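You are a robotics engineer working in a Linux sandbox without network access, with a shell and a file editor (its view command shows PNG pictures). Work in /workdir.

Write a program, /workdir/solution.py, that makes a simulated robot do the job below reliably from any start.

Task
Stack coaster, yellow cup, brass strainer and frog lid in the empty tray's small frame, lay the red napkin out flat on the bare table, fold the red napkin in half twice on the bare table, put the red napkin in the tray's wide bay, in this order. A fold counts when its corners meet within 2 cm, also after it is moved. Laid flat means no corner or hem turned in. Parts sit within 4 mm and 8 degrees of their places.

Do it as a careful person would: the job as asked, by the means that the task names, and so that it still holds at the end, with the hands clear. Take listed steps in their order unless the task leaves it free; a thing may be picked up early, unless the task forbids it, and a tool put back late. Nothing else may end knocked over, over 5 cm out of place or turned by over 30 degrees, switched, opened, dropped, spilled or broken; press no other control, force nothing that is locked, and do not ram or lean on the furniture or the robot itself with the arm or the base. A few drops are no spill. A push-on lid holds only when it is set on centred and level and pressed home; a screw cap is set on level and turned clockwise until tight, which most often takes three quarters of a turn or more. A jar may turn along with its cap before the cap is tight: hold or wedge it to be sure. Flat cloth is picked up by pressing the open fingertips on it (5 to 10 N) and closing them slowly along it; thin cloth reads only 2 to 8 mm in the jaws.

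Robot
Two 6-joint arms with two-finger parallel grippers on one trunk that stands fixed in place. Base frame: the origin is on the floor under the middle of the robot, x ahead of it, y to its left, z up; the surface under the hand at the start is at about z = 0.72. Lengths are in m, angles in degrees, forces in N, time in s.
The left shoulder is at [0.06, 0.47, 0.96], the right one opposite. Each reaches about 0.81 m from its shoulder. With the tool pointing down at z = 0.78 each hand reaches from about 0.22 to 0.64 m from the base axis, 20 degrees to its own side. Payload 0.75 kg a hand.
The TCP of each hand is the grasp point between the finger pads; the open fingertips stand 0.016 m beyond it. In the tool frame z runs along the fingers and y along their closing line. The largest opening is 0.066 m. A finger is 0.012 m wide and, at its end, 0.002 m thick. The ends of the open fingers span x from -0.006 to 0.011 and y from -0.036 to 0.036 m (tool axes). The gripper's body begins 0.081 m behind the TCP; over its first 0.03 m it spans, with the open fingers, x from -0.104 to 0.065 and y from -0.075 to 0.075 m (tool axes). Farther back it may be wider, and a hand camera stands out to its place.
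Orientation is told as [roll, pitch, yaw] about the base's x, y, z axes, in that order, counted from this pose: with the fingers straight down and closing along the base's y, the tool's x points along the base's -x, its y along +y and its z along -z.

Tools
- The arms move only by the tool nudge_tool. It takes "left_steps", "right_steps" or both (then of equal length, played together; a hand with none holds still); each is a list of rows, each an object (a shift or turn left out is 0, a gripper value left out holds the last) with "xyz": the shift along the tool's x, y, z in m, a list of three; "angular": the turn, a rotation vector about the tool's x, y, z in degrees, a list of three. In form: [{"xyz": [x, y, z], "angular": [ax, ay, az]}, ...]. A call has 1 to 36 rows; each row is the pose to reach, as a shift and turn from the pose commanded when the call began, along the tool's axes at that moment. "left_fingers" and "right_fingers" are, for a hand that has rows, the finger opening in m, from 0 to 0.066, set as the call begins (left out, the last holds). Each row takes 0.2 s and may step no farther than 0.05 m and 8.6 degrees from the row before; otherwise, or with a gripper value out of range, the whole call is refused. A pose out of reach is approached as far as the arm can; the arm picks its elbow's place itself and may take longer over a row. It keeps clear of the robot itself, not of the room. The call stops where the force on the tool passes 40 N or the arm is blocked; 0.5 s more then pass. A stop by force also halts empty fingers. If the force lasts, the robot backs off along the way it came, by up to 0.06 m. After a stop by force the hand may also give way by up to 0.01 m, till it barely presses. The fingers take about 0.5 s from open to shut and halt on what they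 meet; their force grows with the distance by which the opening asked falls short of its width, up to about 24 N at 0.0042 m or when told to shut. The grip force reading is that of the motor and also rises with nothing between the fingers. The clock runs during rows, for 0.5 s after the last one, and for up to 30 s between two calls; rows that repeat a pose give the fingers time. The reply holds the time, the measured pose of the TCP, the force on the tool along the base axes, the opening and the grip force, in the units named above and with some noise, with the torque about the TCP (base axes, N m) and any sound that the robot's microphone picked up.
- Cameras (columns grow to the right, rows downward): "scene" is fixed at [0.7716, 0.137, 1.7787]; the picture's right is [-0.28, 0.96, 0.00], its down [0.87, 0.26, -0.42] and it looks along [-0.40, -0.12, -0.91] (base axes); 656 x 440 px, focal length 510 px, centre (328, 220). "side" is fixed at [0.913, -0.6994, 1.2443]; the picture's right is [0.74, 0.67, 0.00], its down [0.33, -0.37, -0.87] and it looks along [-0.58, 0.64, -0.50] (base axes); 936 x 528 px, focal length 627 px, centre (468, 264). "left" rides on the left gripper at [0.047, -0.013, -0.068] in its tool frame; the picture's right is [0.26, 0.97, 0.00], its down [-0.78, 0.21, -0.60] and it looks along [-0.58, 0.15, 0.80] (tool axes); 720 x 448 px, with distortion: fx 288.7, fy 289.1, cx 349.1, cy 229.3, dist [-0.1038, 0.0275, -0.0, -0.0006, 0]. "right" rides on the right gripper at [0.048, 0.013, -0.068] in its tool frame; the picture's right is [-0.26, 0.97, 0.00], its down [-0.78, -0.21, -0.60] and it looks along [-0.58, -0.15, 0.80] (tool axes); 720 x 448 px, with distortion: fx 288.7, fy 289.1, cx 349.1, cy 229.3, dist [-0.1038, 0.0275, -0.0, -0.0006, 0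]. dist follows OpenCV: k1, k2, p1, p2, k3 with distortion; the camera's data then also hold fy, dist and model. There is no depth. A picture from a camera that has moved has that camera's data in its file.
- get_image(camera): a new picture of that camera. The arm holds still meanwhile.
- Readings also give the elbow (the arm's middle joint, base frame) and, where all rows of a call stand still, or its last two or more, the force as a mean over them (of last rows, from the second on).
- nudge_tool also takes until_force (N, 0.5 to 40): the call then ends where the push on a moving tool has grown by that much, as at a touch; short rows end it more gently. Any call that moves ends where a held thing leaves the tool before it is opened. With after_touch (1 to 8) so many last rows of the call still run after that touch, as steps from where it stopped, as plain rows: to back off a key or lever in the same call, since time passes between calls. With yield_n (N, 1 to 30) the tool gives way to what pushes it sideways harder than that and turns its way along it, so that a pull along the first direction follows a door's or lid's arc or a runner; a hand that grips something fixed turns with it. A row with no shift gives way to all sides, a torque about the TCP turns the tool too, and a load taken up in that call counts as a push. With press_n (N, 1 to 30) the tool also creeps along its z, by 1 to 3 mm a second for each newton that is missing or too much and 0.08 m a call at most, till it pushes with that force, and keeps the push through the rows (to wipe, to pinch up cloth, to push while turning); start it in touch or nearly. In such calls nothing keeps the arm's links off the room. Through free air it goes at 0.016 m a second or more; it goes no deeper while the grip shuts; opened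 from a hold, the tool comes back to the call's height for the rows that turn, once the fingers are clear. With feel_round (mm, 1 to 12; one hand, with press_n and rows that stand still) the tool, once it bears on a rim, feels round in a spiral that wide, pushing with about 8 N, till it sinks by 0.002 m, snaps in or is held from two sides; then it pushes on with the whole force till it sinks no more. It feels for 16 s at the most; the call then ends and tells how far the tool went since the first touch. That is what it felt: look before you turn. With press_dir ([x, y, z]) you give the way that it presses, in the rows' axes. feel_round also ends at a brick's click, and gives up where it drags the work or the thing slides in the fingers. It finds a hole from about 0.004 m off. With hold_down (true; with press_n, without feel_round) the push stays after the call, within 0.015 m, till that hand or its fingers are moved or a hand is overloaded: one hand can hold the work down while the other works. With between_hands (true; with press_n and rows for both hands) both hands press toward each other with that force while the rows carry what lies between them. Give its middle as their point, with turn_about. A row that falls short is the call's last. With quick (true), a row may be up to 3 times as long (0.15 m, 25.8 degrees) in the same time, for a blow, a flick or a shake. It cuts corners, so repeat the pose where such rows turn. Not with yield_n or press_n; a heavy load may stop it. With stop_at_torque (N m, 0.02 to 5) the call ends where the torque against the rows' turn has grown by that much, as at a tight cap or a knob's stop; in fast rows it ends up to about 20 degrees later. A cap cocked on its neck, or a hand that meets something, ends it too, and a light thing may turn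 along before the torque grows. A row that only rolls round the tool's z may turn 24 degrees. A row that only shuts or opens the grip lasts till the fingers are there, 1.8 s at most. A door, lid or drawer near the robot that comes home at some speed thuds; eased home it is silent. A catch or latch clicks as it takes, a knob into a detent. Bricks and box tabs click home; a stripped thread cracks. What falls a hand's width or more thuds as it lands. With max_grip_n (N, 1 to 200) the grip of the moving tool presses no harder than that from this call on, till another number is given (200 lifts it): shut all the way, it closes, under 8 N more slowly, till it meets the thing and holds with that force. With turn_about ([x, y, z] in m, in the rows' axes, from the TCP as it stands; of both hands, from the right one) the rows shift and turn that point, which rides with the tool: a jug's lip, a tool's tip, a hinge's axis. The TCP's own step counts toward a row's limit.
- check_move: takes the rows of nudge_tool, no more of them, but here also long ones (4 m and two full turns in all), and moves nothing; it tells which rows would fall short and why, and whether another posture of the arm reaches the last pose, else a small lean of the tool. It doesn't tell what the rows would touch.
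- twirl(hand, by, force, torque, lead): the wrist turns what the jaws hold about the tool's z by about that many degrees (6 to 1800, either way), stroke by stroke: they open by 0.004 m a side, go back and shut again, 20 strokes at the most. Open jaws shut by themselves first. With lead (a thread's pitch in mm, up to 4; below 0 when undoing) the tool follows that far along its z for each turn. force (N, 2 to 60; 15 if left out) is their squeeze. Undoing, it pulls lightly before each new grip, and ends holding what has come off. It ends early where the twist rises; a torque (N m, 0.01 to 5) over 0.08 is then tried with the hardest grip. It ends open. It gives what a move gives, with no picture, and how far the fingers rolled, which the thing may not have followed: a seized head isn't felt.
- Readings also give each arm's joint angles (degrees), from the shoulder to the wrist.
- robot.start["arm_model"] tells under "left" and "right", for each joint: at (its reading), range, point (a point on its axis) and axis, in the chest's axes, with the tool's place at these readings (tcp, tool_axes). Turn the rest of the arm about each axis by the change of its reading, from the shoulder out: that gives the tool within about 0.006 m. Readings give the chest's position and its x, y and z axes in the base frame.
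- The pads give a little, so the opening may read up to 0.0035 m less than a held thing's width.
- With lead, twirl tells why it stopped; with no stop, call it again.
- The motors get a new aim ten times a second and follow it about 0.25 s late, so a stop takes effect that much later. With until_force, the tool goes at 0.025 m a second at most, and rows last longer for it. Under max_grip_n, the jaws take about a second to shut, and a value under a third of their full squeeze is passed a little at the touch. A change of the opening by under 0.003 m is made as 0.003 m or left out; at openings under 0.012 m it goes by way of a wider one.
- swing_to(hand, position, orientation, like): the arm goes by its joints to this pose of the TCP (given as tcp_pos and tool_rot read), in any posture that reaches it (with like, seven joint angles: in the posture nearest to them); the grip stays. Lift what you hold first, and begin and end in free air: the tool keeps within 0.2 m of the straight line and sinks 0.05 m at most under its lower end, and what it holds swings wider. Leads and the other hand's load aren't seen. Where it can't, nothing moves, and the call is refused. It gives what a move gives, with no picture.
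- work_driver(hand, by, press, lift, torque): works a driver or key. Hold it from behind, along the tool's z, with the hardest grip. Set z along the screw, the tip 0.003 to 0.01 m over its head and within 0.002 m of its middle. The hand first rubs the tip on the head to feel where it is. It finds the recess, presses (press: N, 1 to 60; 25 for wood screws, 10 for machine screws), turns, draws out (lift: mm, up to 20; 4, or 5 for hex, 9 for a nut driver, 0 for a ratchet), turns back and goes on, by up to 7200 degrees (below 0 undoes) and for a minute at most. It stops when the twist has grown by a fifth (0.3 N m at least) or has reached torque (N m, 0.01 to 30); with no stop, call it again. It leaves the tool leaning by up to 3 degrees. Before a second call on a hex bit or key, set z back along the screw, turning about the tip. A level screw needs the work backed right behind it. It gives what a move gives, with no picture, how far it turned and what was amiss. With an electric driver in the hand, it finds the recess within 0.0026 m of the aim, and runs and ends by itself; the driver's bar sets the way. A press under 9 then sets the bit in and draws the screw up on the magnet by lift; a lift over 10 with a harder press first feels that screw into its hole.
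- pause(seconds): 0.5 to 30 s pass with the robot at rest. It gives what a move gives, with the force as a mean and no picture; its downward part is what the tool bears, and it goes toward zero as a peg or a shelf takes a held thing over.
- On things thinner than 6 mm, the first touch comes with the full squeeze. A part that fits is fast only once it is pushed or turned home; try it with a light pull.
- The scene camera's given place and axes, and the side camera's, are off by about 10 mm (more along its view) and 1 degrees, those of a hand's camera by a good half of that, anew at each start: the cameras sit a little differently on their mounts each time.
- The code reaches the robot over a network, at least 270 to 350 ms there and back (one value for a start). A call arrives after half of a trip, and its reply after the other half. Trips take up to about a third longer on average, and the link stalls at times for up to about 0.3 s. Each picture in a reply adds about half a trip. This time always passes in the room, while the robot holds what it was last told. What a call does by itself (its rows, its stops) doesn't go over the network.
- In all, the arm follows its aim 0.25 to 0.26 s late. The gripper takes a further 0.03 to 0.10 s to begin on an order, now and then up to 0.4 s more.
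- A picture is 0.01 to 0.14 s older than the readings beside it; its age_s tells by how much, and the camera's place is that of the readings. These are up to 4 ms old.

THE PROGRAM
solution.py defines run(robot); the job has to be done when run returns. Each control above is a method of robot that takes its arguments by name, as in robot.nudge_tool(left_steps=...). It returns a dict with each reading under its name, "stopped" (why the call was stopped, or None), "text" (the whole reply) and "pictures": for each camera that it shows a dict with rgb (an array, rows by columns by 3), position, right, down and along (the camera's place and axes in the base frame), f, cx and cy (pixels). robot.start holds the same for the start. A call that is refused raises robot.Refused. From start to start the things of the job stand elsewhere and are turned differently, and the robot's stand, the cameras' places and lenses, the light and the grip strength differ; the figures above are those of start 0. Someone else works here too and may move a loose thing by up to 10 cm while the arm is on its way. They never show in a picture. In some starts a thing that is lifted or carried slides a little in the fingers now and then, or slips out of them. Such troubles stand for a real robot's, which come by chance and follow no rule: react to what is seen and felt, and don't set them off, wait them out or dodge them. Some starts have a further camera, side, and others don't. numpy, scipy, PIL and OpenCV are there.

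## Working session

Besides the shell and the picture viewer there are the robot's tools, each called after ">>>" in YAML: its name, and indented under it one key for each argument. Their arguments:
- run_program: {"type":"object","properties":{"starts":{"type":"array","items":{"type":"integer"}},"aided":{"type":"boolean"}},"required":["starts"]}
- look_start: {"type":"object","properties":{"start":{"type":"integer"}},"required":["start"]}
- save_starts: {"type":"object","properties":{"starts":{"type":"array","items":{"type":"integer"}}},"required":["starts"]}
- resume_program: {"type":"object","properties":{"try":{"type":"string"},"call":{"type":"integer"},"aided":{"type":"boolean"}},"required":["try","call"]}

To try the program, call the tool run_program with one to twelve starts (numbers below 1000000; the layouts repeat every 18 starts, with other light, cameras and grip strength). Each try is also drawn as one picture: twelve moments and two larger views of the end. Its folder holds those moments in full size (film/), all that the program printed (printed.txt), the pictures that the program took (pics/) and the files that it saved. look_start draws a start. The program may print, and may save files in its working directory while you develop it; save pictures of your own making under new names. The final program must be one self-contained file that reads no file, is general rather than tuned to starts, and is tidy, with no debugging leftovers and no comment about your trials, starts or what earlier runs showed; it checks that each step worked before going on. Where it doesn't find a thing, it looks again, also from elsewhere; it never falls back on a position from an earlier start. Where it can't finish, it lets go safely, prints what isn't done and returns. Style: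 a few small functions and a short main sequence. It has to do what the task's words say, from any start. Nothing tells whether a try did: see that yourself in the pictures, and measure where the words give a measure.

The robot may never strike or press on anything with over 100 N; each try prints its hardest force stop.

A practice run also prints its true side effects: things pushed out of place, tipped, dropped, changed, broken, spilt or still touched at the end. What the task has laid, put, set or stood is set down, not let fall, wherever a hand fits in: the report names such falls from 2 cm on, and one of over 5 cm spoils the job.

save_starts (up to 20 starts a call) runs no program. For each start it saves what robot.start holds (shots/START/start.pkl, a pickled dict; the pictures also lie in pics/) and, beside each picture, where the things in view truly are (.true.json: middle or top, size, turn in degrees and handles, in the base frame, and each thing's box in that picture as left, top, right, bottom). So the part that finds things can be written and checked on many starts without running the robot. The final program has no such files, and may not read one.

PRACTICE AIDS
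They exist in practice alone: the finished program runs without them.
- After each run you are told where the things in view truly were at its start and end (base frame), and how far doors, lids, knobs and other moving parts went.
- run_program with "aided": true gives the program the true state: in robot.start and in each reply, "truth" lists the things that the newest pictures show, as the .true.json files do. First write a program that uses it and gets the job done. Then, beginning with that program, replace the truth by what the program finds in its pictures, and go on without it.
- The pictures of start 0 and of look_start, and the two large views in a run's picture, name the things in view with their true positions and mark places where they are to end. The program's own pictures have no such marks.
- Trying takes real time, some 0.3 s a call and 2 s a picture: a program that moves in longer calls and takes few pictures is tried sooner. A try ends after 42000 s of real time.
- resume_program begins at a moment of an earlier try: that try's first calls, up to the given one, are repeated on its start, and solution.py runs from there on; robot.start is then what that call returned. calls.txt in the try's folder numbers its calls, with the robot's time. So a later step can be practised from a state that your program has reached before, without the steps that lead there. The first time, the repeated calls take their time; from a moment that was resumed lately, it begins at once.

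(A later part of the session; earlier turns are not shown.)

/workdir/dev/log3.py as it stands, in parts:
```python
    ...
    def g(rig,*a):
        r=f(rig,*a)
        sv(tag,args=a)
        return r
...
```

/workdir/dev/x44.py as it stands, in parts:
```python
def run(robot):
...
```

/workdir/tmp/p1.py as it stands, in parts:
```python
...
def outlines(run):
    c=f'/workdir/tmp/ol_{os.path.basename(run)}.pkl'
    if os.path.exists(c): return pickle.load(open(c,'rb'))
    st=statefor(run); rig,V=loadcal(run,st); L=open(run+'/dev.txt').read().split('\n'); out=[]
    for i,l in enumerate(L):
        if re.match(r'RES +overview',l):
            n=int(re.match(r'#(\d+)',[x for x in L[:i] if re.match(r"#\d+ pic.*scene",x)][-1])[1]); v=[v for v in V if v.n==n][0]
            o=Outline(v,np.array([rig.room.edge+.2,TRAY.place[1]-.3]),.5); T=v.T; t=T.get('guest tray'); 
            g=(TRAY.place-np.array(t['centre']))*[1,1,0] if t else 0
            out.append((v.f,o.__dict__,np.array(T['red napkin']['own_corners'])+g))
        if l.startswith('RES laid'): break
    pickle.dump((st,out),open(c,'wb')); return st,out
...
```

View /workdir/tmp/v.png

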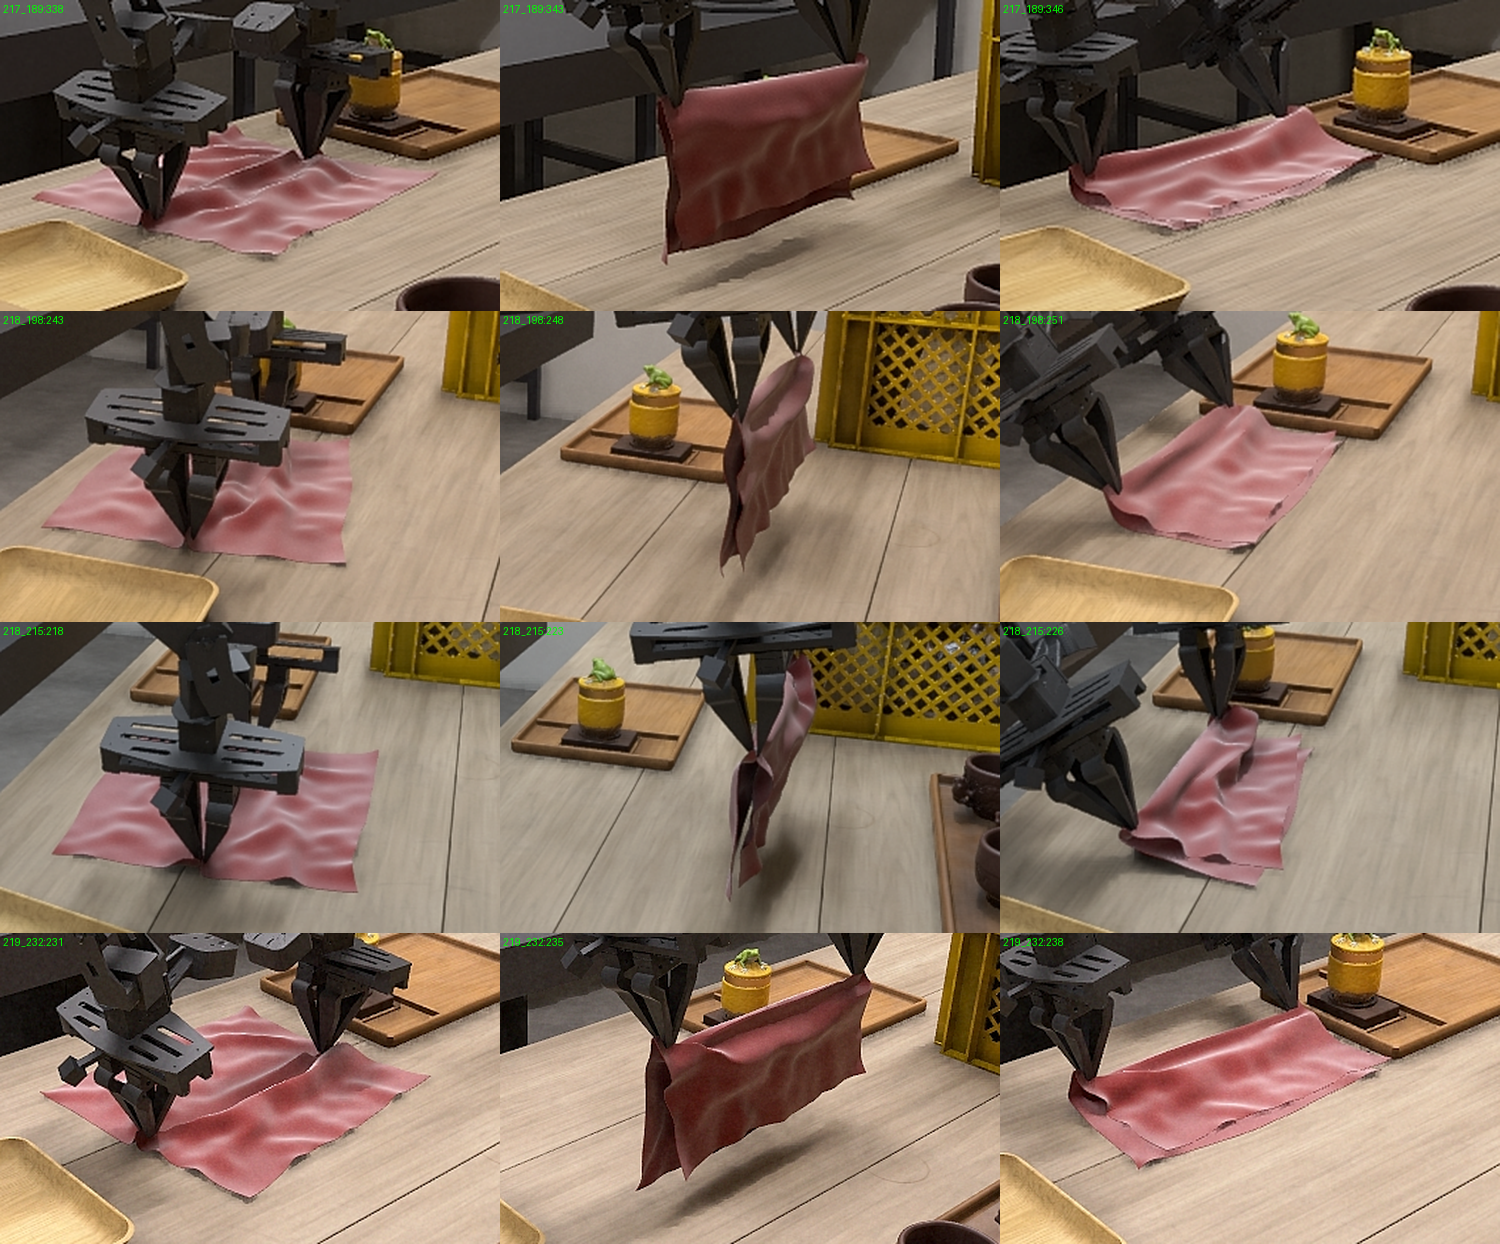

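```bash
cd /workdir && cat > tmp/st5.py <<'E'
import sys,glob,re,ast
import numpy as np
lo=int(sys.argv[1])
def arrs(l): return [np.array(ast.literal_eval(s)) for s in re.findall(r'\[\[.*?\]\]|\[[-\d., e]+\]',l)]
f=lambda a,w=3:' '.join('%*d'%(w,x) for x in np.ravel(a))
print('run | F1 right | pinch w, moved 3,2 (to crease) | inhand 3 xz, 2 xz | span ear | base xy rel. bottom: held 3, 2 | opened 3 xyz, 2 xyz | wiped 3, 2')
R=[]
for d in sorted(glob.glob('runs/*')):
    n=int(d.split('/')[1].split('_')[0])
    if n<lo: continue
    try: L=open(d+'/dev.txt').read().split('\n')
    except: continue
    k=[i for i,l in enumerate(L) if l.startswith('RES F2')]
    if not k: continue
    L=L[:k[0]+1]; g=lambda e:[l for l in L if re.match('RES +'+e,l)]
    try:
        F=arrs(g('F1')[0]); t=arrs(g('taken')[-1]); fa=arrs(g('far')[-1]); o1,o2=[arrs(l) for l in g('off')[-2:]]; p=g('pinched')[-1]; pm=arrs(p)[1]
        if max(np.hypot(*F[0][:2]),np.hypot(*F[1][:2]))>float(sys.argv[2]): continue
        b=fa[1][:2].mean(0); h=(fa[1][2:]-b)[:,[1,0]]*[-1,1]
        print('%-7s %s|%2d %s|%s|%s|%s|%s|%s|%s'%(d[5:].replace('_start',' '),f(F[1][:2],2),float(p.split()[2])*1e4,f(pm[:,1],2),f(t[1][:,[0,2]]),f(t[2][2:]),f(h),f(o1[1][2:]),f(o2[1][2:,:2]),L[-1].split()[6]))
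    except Exception as e: pass
E
python3 tmp/st5.py 213 33
```

```text
run | F1 right | pinch w, moved 3,2 (to crease) | inhand 3 xz, 2 xz | span ear | base xy rel. bottom: held 3, 2 | opened 3 xyz, 2 xyz | wiped 3, 2
213 137  3 23|72 -1  0|-14 -15 -14 -34|116  32|  9 -34   4 -44| 15 -25  32   5 -51  40| 22  -1  23  14|35
213 138 10 16|32 10  3|-13 -23 -14 -30| 95  28| -6 -44  -6 -50| -6 -56  33   2 -64  33|  6   7  10   4|17
213 139 10 12|20  5 -5| 19 -28  -9 -34| 92  34|-122  -3 -10 -52|-122  -3   3  -1 -44  45|-122  -3   4  -6|126
213 143 11 15|56  5  1|-14 -24 -10 -32|110  31|  0 -42  -5 -47| -4 -53  41  -1 -59  45|  6   4   8   1|12
214 146 13 27|62 12 11|-20  -6 -17 -27| 91  32| -7 -33 -15 -47| -3 -26   8   0 -27  28| -4 -24   1  -9|36
215 157 11 -5|78 11  5|-14 -33 -15 -22| 91  32|  6 -59  10 -60|  9 -44  41  11 -60  37| 16  -5  20 -20|49
215 161  9 12|83 10  4|-16 -25 -22 -27| 91  34| -5 -49   0 -52| -6 -56  44   2 -62  48|  4   0  13  -4|17
215 162  6 12|65  5  3|-14 -26 -13 -34|104  36| -7 -46  -9 -52| -7 -34  45   1 -36  47| -6   2   2   0|9
215 163  1  7|22  5  2|-10 -30 -12 -32|107  34| -4 -47  -2 -51| -8 -35  45   1 -56  35| -2   4   2   1|7
215 164  0  9|22  1  2|-17 -28 -23 -32| 93  36| -7 -35   2 -40|  5  22  10   5 -64   5|  6  23   6  -4|38
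215 166  6  9|19 14  9|  3 -30 -11 -34| 91  35|-15 -46  -4 -46|-20  -2  23   6 -53  25|-17   4   2  -4|26
215 173  9 11|20  7  5|-18 -24 -17 -27|101  31| -7 -49  -8 -52| -5 -46  46  -4 -49  47|  6   4   4   1|12
216 175  6 14|25  8  3| -7 -27 -15 -36| 99  36|-20 -48 -17 -54|-37 -34  36 -11 -44  44|-17  -2  -5  -3|19
216 178 15 21|21  3  7|-12  -6  -1 -23|100  16| 26 -184   8 -192| 38 -183  15  32 -262   1| 38 -183  32 -262|273
216 180  8  9|19  9  6|-15 -28 -11 -34|108  32| -7 -41 -13 -44|-19 -36  43 -17 -54  40|-21  12 -18  11|25
216 181  9 12|78  7  6|-11 -23 -12 -29|106  31| -2 -41  -2 -44| -7 -48  40  -8 -56  39|  1  11  -3   8|15
216 185  6 14|19 17  8| -5 -21  -7 -39| 85  33|  0 -41  -2 -44|  2 -31  39   1 -32  48|  3  -4   7   3|32
217 186 10 13|78  8  0| 23 -25 -13 -30| 97  37|-25 -10  -3 -56|-24 -10  20  -1 -66  43|-18  -6   7  -6|24
217 188  7 14|74  7  3|  0 -25 -12 -34| 98  34|-14 -45  -3 -48|-13 -34  43  -2 -58  44| -9   1   8  -1|17
217 189  6 24|82  9  1| -8   0 -33 -24| 96  33|-33 -45  18 -47|-33 -45   4  21 -38  34|-34 -45  23 -21|61
217 190  6  9|78  5  2|-13 -27 -12 -31|102  35|  2 -48   0 -52| -2 -55  45   2 -63  47| 10  -1  14  -3|16
217 191 15 25|23  2  3| -1  -7  15 -28|105  15| 30 -52   6 -67| 29 -60  13  14 -80  19|  6 -61   3 -80|88
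217 194  7 16|20  8  9|-15 -31 -17 -36| 93  39|-14 -53 -13 -56|-16 -44  46 -10 -48  49| -5  -3  -3  -5|15
218 198  6 16|19  5  1|-16 -30 -30 -43| 86  39|-28 -46 -14 -46|-28 -66  31  -3 -71  35|-22   4  -4  -2|26
218 200  9 23|15 16 12|-25 -27 -21 -48| 64  39|  4 -55 -20 -63| -6 -58  44 -22 -84  49| 17  -6   5  11|22
218 203  7  9|20 -2 -9|  5 -39 -16 -46| 85  39|-31 -52  -7 -53|-33 -60  50  -6 -66  58|-21   1  12   5|31
218 204 15  6|21 10  0|  2 -41 -18 -52| 86  39|-40 -45 -12 -51|-41 -65  34  -5 -68  49|-24   3  11  -5|48
218 209  5 15|61  0 -3|-15 -39 -29 -40| 76  39|-26 -59  -8 -62|-31 -47  53   1 -38  47|-17  10   8  -6|29
218 210  7 10|22 -1 -12|-12 -32 -24 -38| 85  39|-23 -63 -17 -70|-21 -50  44  -8 -56  47|-10 -19   1 -20|23
218 214 10 14|50  0 -3| -5 -32 -30 -40| 92  39|-36 -51  -9 -56|-13 -64  41  17 -87  34| -5 -16  24 -25|36
219 216  8 11|16  5  1|-15 -30 -16 -34|107  36| -6 -48  -4 -54| -8 -36  45   1 -39  48| -2   0   4  -2|10
219 217  2 13|57  7  4| -4 -11 -13 -29| 90  35| -8 -41  -2 -48|-20 -53  27   4 -63  38|-23  14  12   2|36
219 225  6  6|69 18  6|  0 -34 -18 -35| 95  36|-22 -42  -2 -43|-43  44   1   2 -56  32|-41  47   3 -20|80
219 232 -1 30|22  2  6| -6   2  -9 -28| 94  28|-15 -25 -18 -33|-13  -8  12  -1 -35  29|-13  -6  -3  17|33
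```

```bash
cd /workdir && cat > tmp/st6.py <<'E'
import sys,glob,re,ast
import numpy as np
lo=int(sys.argv[1])
def arrs(l): return [np.array(ast.literal_eval(s)) for s in re.findall(r'\[\[.*?\]\]|\[[-\d., e]+\]',l)]
f=lambda a,w=3:' '.join('%*d'%(w,x) for x in np.ravel(a))
print('run | crease seen | w lean pinch tip | (3-2 toward crease): start pinched lifted s1 s2 s3 shut far1..last | corner2: start lifted s3 | 3-2 into: start lifted s3')
for d in sorted(glob.glob('runs/*')):
    n=int(d.split('/')[1].split('_')[0])
    if n<lo: continue
    try: L=open(d+'/dev.txt').read().split('\n')
    except: continue
    k=[i for i,l in enumerate(L) if l.startswith('RES F2')]
    if not k: continue
    L=L[:k[0]+1]; g=lambda e:[l for l in L if re.match('RES +'+e,l)]
    try:
        F=arrs(g('F1')[0])
        if max(np.hypot(*F[0][:2]),np.hypot(*F[1][:2]))>float(sys.argv[2]) and np.hypot(*F[1][:2])>18: continue
        e=arrs(g('end')[-1])[1]; p=g('pinched')[-1]; pm=arrs(p); t=arrs(g('taken')[-1])[1]; i=L.index(p)
        si=arrs([l for l in L[i:] if 'sight' in l][0])[1]; sl=[arrs(l)[-1] for l in g('slide')[-3:]]; fa=[arrs(l)[1] for l in g('far')]
        d0=e[2]-e[3]; D=[d0[1],d0[1]+pm[1][0,1]-pm[1][1,1],si[0,1]-si[1,1]]+[s[0,1]-s[1,1] for s in sl]+[t[0,0]-t[1,0]]+[c[2,1]-c[3,1] for c in (fa[0],fa[-1])]
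        print('%-7s %d %s|%2d %s %s|%s|%s|%s|%s'%(d[5:].replace('_start',' '),len(g('end')),f(arrs(g('crease')[-1])[0]),float(p.split()[2])*1e4,p.split()[4].split('>')[0],f(pm[0]),f(D),f([e[3,1],si[1,1],sl[2][1,1]]),f([d0[0],si[0,0]-si[1,0],sl[2][0,0]-sl[2][1,0]]),L[-1].split()[6]))
    except Exception as e: pass
E
python3 tmp/st6.py 213 19
```

```text
run | crease seen | w lean pinch tip | (3-2 toward crease): start pinched lifted s1 s2 s3 shut far1..last | corner2: start lifted s3 | 3-2 into: start lifted s3
213 138 1 -20 115|32 t22   1 102   4|-10  -3  -3  -2  -1   2   1   0   0| -9   0  -4| 16  10   7|17
213 139 1 -23 121|20 t22  -5 102   6| -9   1  15  19  21  22  28  29 112| -5   0  -7| 13   6   9|126
213 143 1 -20 123|56 t22  -1 116   5|-12  -8  -7  -5  -5  -2  -4  -5  -5| -6   5   1| 15  11  10|12
215 157 1 -35 120|78 t21 -16 114   3|-12  -6  -4   0   0   2   1   4   4|  3   0  -3| -5  -7  -6|49
215 158 1 -29 115|32 t22 -10 102   7| -5  -1   0   3   3   8  16   7  10| -9   2  -6| 14   9   2|33
215 160 1 -20 131|19 t32   1 123   8| -2  -1  -2   1   2   2   2   6   5| -2   0  -4| -8  -9 -10|39
215 161 1 -18 119|83 t22  -1 110   5| -9  -3   0   0   2   6   6   5   5| -3   3  -6| 13   6   4|17
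215 162 1 -23 125|65 t27  -6 116   7| -6  -4  -4  -2  -2   1  -1  -3  -2| -7   4  -6| 12  11   9|9
215 163 1 -12 130|22 t26   8 124   5| -1   2   1   1   1   3   2   2   2| -1   3  -1|  7   6   6|7
215 164 1 -25 121|22 t27  -8 107   7|  0  -1   7  15  16  12   6  10  10| -6   2  -7|  9   8   5|38
215 166 1 -25 120|19 t23 -12 110   3| -5   0   8  17  19  19  14  12  11| -3   5  -4|  9   5   2|26
215 173 1 -10 124|20 t22   9 113   6| -8  -6  -7  -6  -4  -1  -1   0  -1| -9   5  -6| 11   9   5|12
216 175 1 -16 124|25 t22   0 116   4| -6  -1  11  12  12  10   8   3   3| -8  -1  -5| 14   5   6|19
216 179 1  12 130|20 t22  29 117   5|  3  11  12  10  11   5   6   5   6| -3   8  -3|  1   0   9|230
216 180 1 -27 133|19 t26  -8 130   8| -8  -5  -4  -4  -4  -4  -4  -6  -6|  3   4   3|  9   7   6|25
216 181 1 -11 123|78 t21   9 116   5| -9  -8  -7  -7  -6   1   1   0   0| -1  12   4| 13  11   5|15
216 185 1 -15 113|19 t22   1 102   7| -7   2   2   0   1   6   2  -1  -2|  1  15  13| 14  13  12|32
217 186 1 -17 126|78 t32  -1 115   9|-10  -2  20  32  32  33  36  22  22| -1   1  -7| 14   2   4|24
217 188 1  -7 125|74 t22   9 114   4| -6  -2   0   2   3   5  12  11  11| -3   4  -3| 14  11   9|17
217 190 1 -22 123|78 t47  -6 114  10| -6  -3  -2  -2  -2   0  -1  -5  -2| -2   7  -2|  9   6   9|16
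217 194 1 -24 126|20 t21  -5 121   6| -7  -8  -6  -5  -5   0   2  -5   1| -4   4  -4| 16  15  11|15
218 198 1 -18 128|19 t27  -2 109  11| -7  -3   7  25  18  23  14   9  14| -2   1 -11| 16  12   5|26
218 203 1 -19 124|20 t22  -2  97   5| -6   1  16  23  24  20  21  18  24| -4   3  -4| 10   5   3|31
218 204 1 -23 134|21 t32 -10 111   9|-15  -5  -2   0   2  20  20  12  28|  8   6  -2|  6   0  20|48
218 209 1  -5 125|61 t23  13 101   7| -7  -4   0   7   5  11  14  14  18| -3   1  -5| 14  10   8|29
218 210 1 -22 120|22 t23  -2  93   9| -7   4  13  15  15  14  12   5   6| -8  -4  -9| 10   3  10|23
218 214 1 -18 119|50 t37   1 103   8|-10  -7  12  25  25  24  25  20  27| -7  -3  -9| 13   7   6|36
219 216 1 -21 127|16 t27  -5 119   9| -8  -4  -3  -2  -2   0   1  -3   2| -3   3  -5| 11   9   7|10
219 217 1 -14 122|57 t27   6 112   6| -2   1   4   4   4   7   9   5   6| -3   2   1| 13  12  16|36
219 225 1 -21 127|69 t52  -2 118   7| -6   6  12  20  22  19  18  17  20| -3   2  -5|  6   2  -2|80
```

```bash
cd /workdir && cat > tmp/ev2.py <<'E'
import sys,re,subprocess
# ev2.py 'RUN_START ...' 'event:occ:cam:off ...' cols [at]: pictures next to events
out=[]
for r in sys.argv[1].split():
    L=open('runs/'+r.replace('_','_start')+'/dev.txt').read().split('\n')
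    for spec in sys.argv[2].split():
        ev,occ,cam,off=spec.split(':'); E=[i for i,l in enumerate(L) if re.match('RES +'+ev+r'\b',l)]; C=[(i,l.split()[0][1:]) for i,l in enumerate(L) if re.match(r'#\d+ pic.*'+cam,l)]
        k=sum(i<E[int(occ)] for i,_ in C)-1+int(off); at=''
        if len(sys.argv)>4:
            at='@'+sys.argv[4]
            if sys.argv[4][0] in 'lr':
                m=[re.search(' '+sys.argv[4][0]+r':\[(.*?)\]',l) for l in L[:C[k][0]]]; at='@'+[x for x in m if x][-1].group(1).replace(' ','')+'-.02'+sys.argv[4][1:]
        out.append(f'{r}:{C[k][1]}{at}')
subprocess.run(['python3','tmp/mm2.py',sys.argv[3]]+out)
E
python3 tmp/ev2.py '217_186 218_214 218_198 219_225 218_203 216_175 219_216 217_190 216_181' 'sight:0:right:0' 3
```

```text
(no output)
```

View /workdir/tmp/v.png

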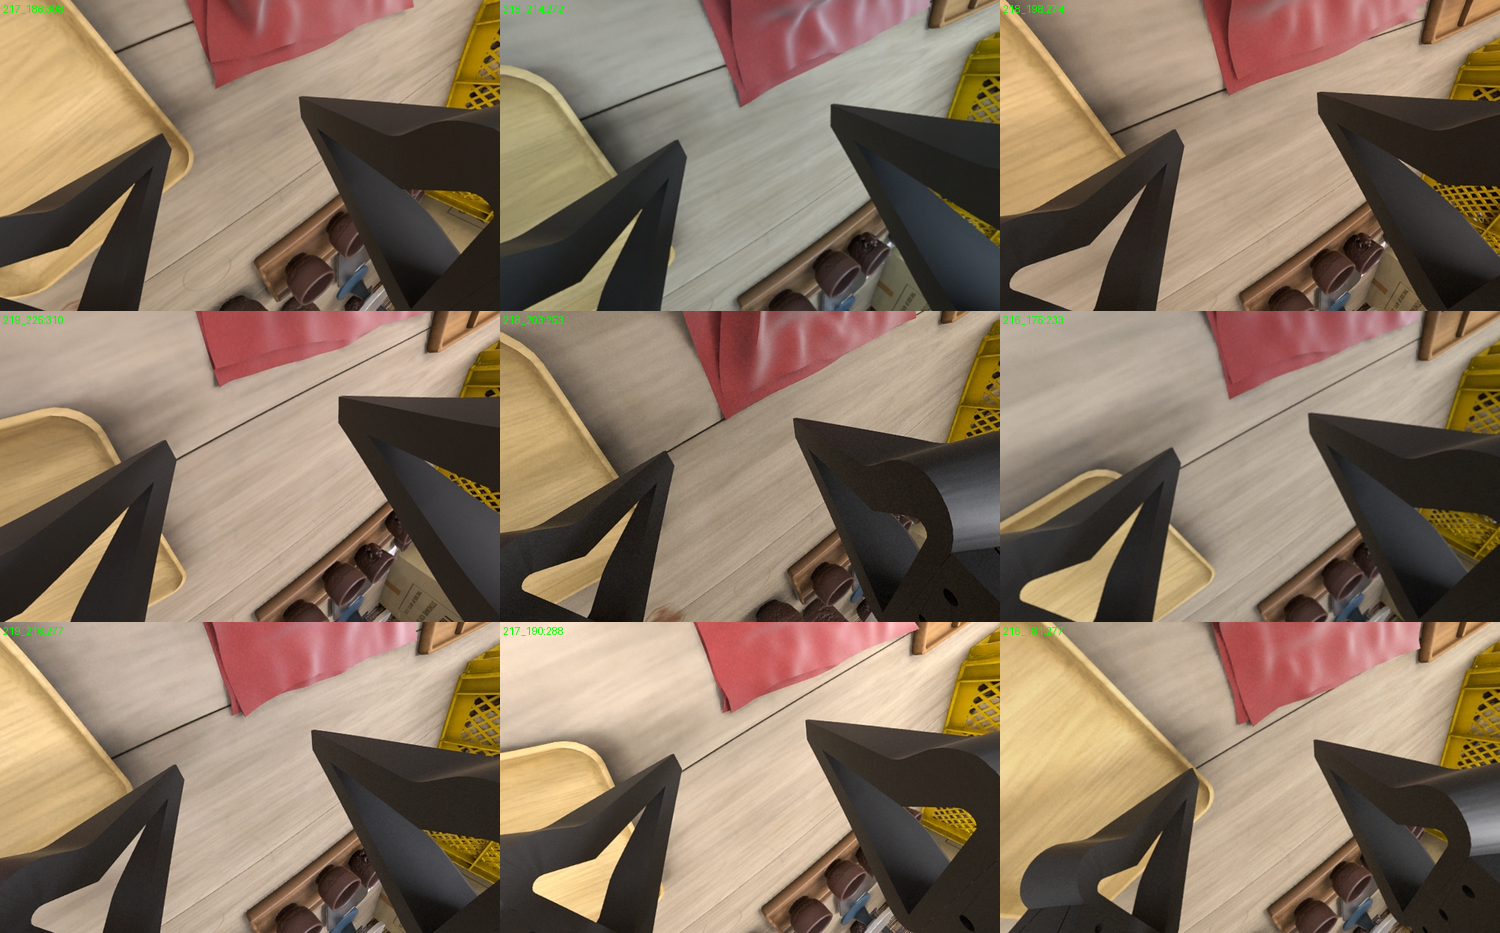

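```bash
cd /workdir && for r in 217_start186 216_start175 215_start166 213_start139 219_start225; do echo == $r; sed -n '/RES F1/,/RES F2/p' runs/$r/dev.txt | grep -E "pic|RES" | cut -c1-26 | sed "s/pic {'camera'://; s/RES *//" | cut -c1-12 | tr '\n' ';'; echo; done
```

```text
== 217_start186
F1 True T-B ;state t1 292;#293  'scene;overview 0.0;#294  'scene;overview 0.0;#295  'side';end 1 [442, ;#298  'left';crease [-17,;#306  'side';pinched 0.00;#308  'right;sight ([-9, ;#310  'side';slide hd-22 ;#312  'side';slide hd-21 ;#314  'side';slide hd-2 t;#315  'right;#317  'side';taken True [;#320  'right;sight ([-29,;#321  'side';far [476, 46;#323  'right;sight ([-1, ;#324  'side';far [474, 47;#326  'right;sight ([0, -;#327  'side';far [475, 47;#329  'side';far [475, 47;#331  'side';off [469, 49;#333  'side';off [470, 50;#337  'scene;overview 0.0;#338  'side';F2 True 3D 2;
== 216_start175
F1 True T-B ;state t1 216;#217  'scene;overview 0.0;#218  'scene;overview 0.0;#219  'side';end 1 [409, ;#222  'left';crease [-16,;#231  'side';pinched 0.00;#233  'right;sight ([-7, ;#235  'side';slide hd-26 ;#237  'side';slide hd-26 ;#239  'side';slide hd-3 t;#240  'right;#242  'side';taken True [;#245  'right;sight ([-16,;#246  'side';far [455, 58;#248  'right;sight ([-7, ;#249  'side';far [455, 65;#251  'right;sight ([-3, ;#252  'side';far [453, 68;#254  'side';far [453, 68;#256  'side';off [455, 70;#258  'side';off [455, 70;#262  'scene;overview 0.0;#263  'side';F2 True 3D 2;
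== 215_start166
F1 True T-B ;state t1 332;#333  'scene;overview 0.0;#334  'scene;overview 0.0;#335  'side';end 1 [437, ;#338  'left';crease [-25,;#346  'side';pinched 0.00;#348  'right;sight ([-15,;#350  'side';slide hd-27 ;#352  'side';slide hd-27 ;#354  'side';slide hd-5 t;#355  'right;#357  'side';taken True [;#360  'right;sight ([-17,;#361  'side';far [487, 34;#363  'right;sight ([-9, ;#364  'side';far [484, 43;#366  'right;sight False;#367  'side';far [484, 43;#369  'side';far [484, 43;#371  'side';off [460, 50;#373  'side';off [461, 51;#377  'scene;overview 0.0;#378  'side';F2 True 3D 2;
== 213_start139
F1 True T-B ;state t1 308;#309  'scene;overview 0.0;#310  'scene;overview 0.0;#311  'side';end 1 [409, ;#314  'left';crease [-23,;#322  'side';pinched 0.00;#324  'right;sight ([-13,;#326  'side';slide hd-29 ;#328  'side';slide hd-29 ;#330  'side';slide hd-6 t;#331  'right;#333  'side';taken True [;#336  'right;sight ([-24,;#337  'side';far [474, 69;#339  'right;sight ([-1, ;#340  'side';far [474, 71;#342  'right;sight ([-1, ;#343  'side';far [474, 72;#345  'side';far [474, 72;#347  'side';off [470, 72;#349  'side';off [470, 72;#353  'scene;overview 0.0;#354  'side';F2 True 3D 1;
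== 219_start225
F1 True T-B ;state t1 294;#295  'scene;overview 0.0;#296  'scene;overview 0.0;#297  'side';end 1 [416, ;#300  'left';crease [-21,;#308  'side';pinched 0.00;#310  'right;sight ([-12,;#312  'side';slide hd-45 ;#314  'side';slide hd-45 ;#316  'side';slide hd-2 t;#317  'right;#319  'side';taken True [;#322  'right;sight ([-31,;#323  'side';far [444, 34;#325  'right;sight ([7, 2;#326  'side';far [442, 27;#328  'right;sight False;#329  'side';far [442, 27;#331  'side';far [442, 27;#333  'side';off [438, 26;#335  'side';off [438, 26;#339  'scene;overview 0.0;#340  'side';F2 False 3D ;
```

```bash
cd /workdir && python3 tmp/ev2.py '217_186 216_175 215_166 219_225 219_216 216_181' 'crease:0:left:0 pinched:0:side:0 slide:0:side:0 taken:0:side:0' 4 'l,.09'
```

```text
(no output)
```

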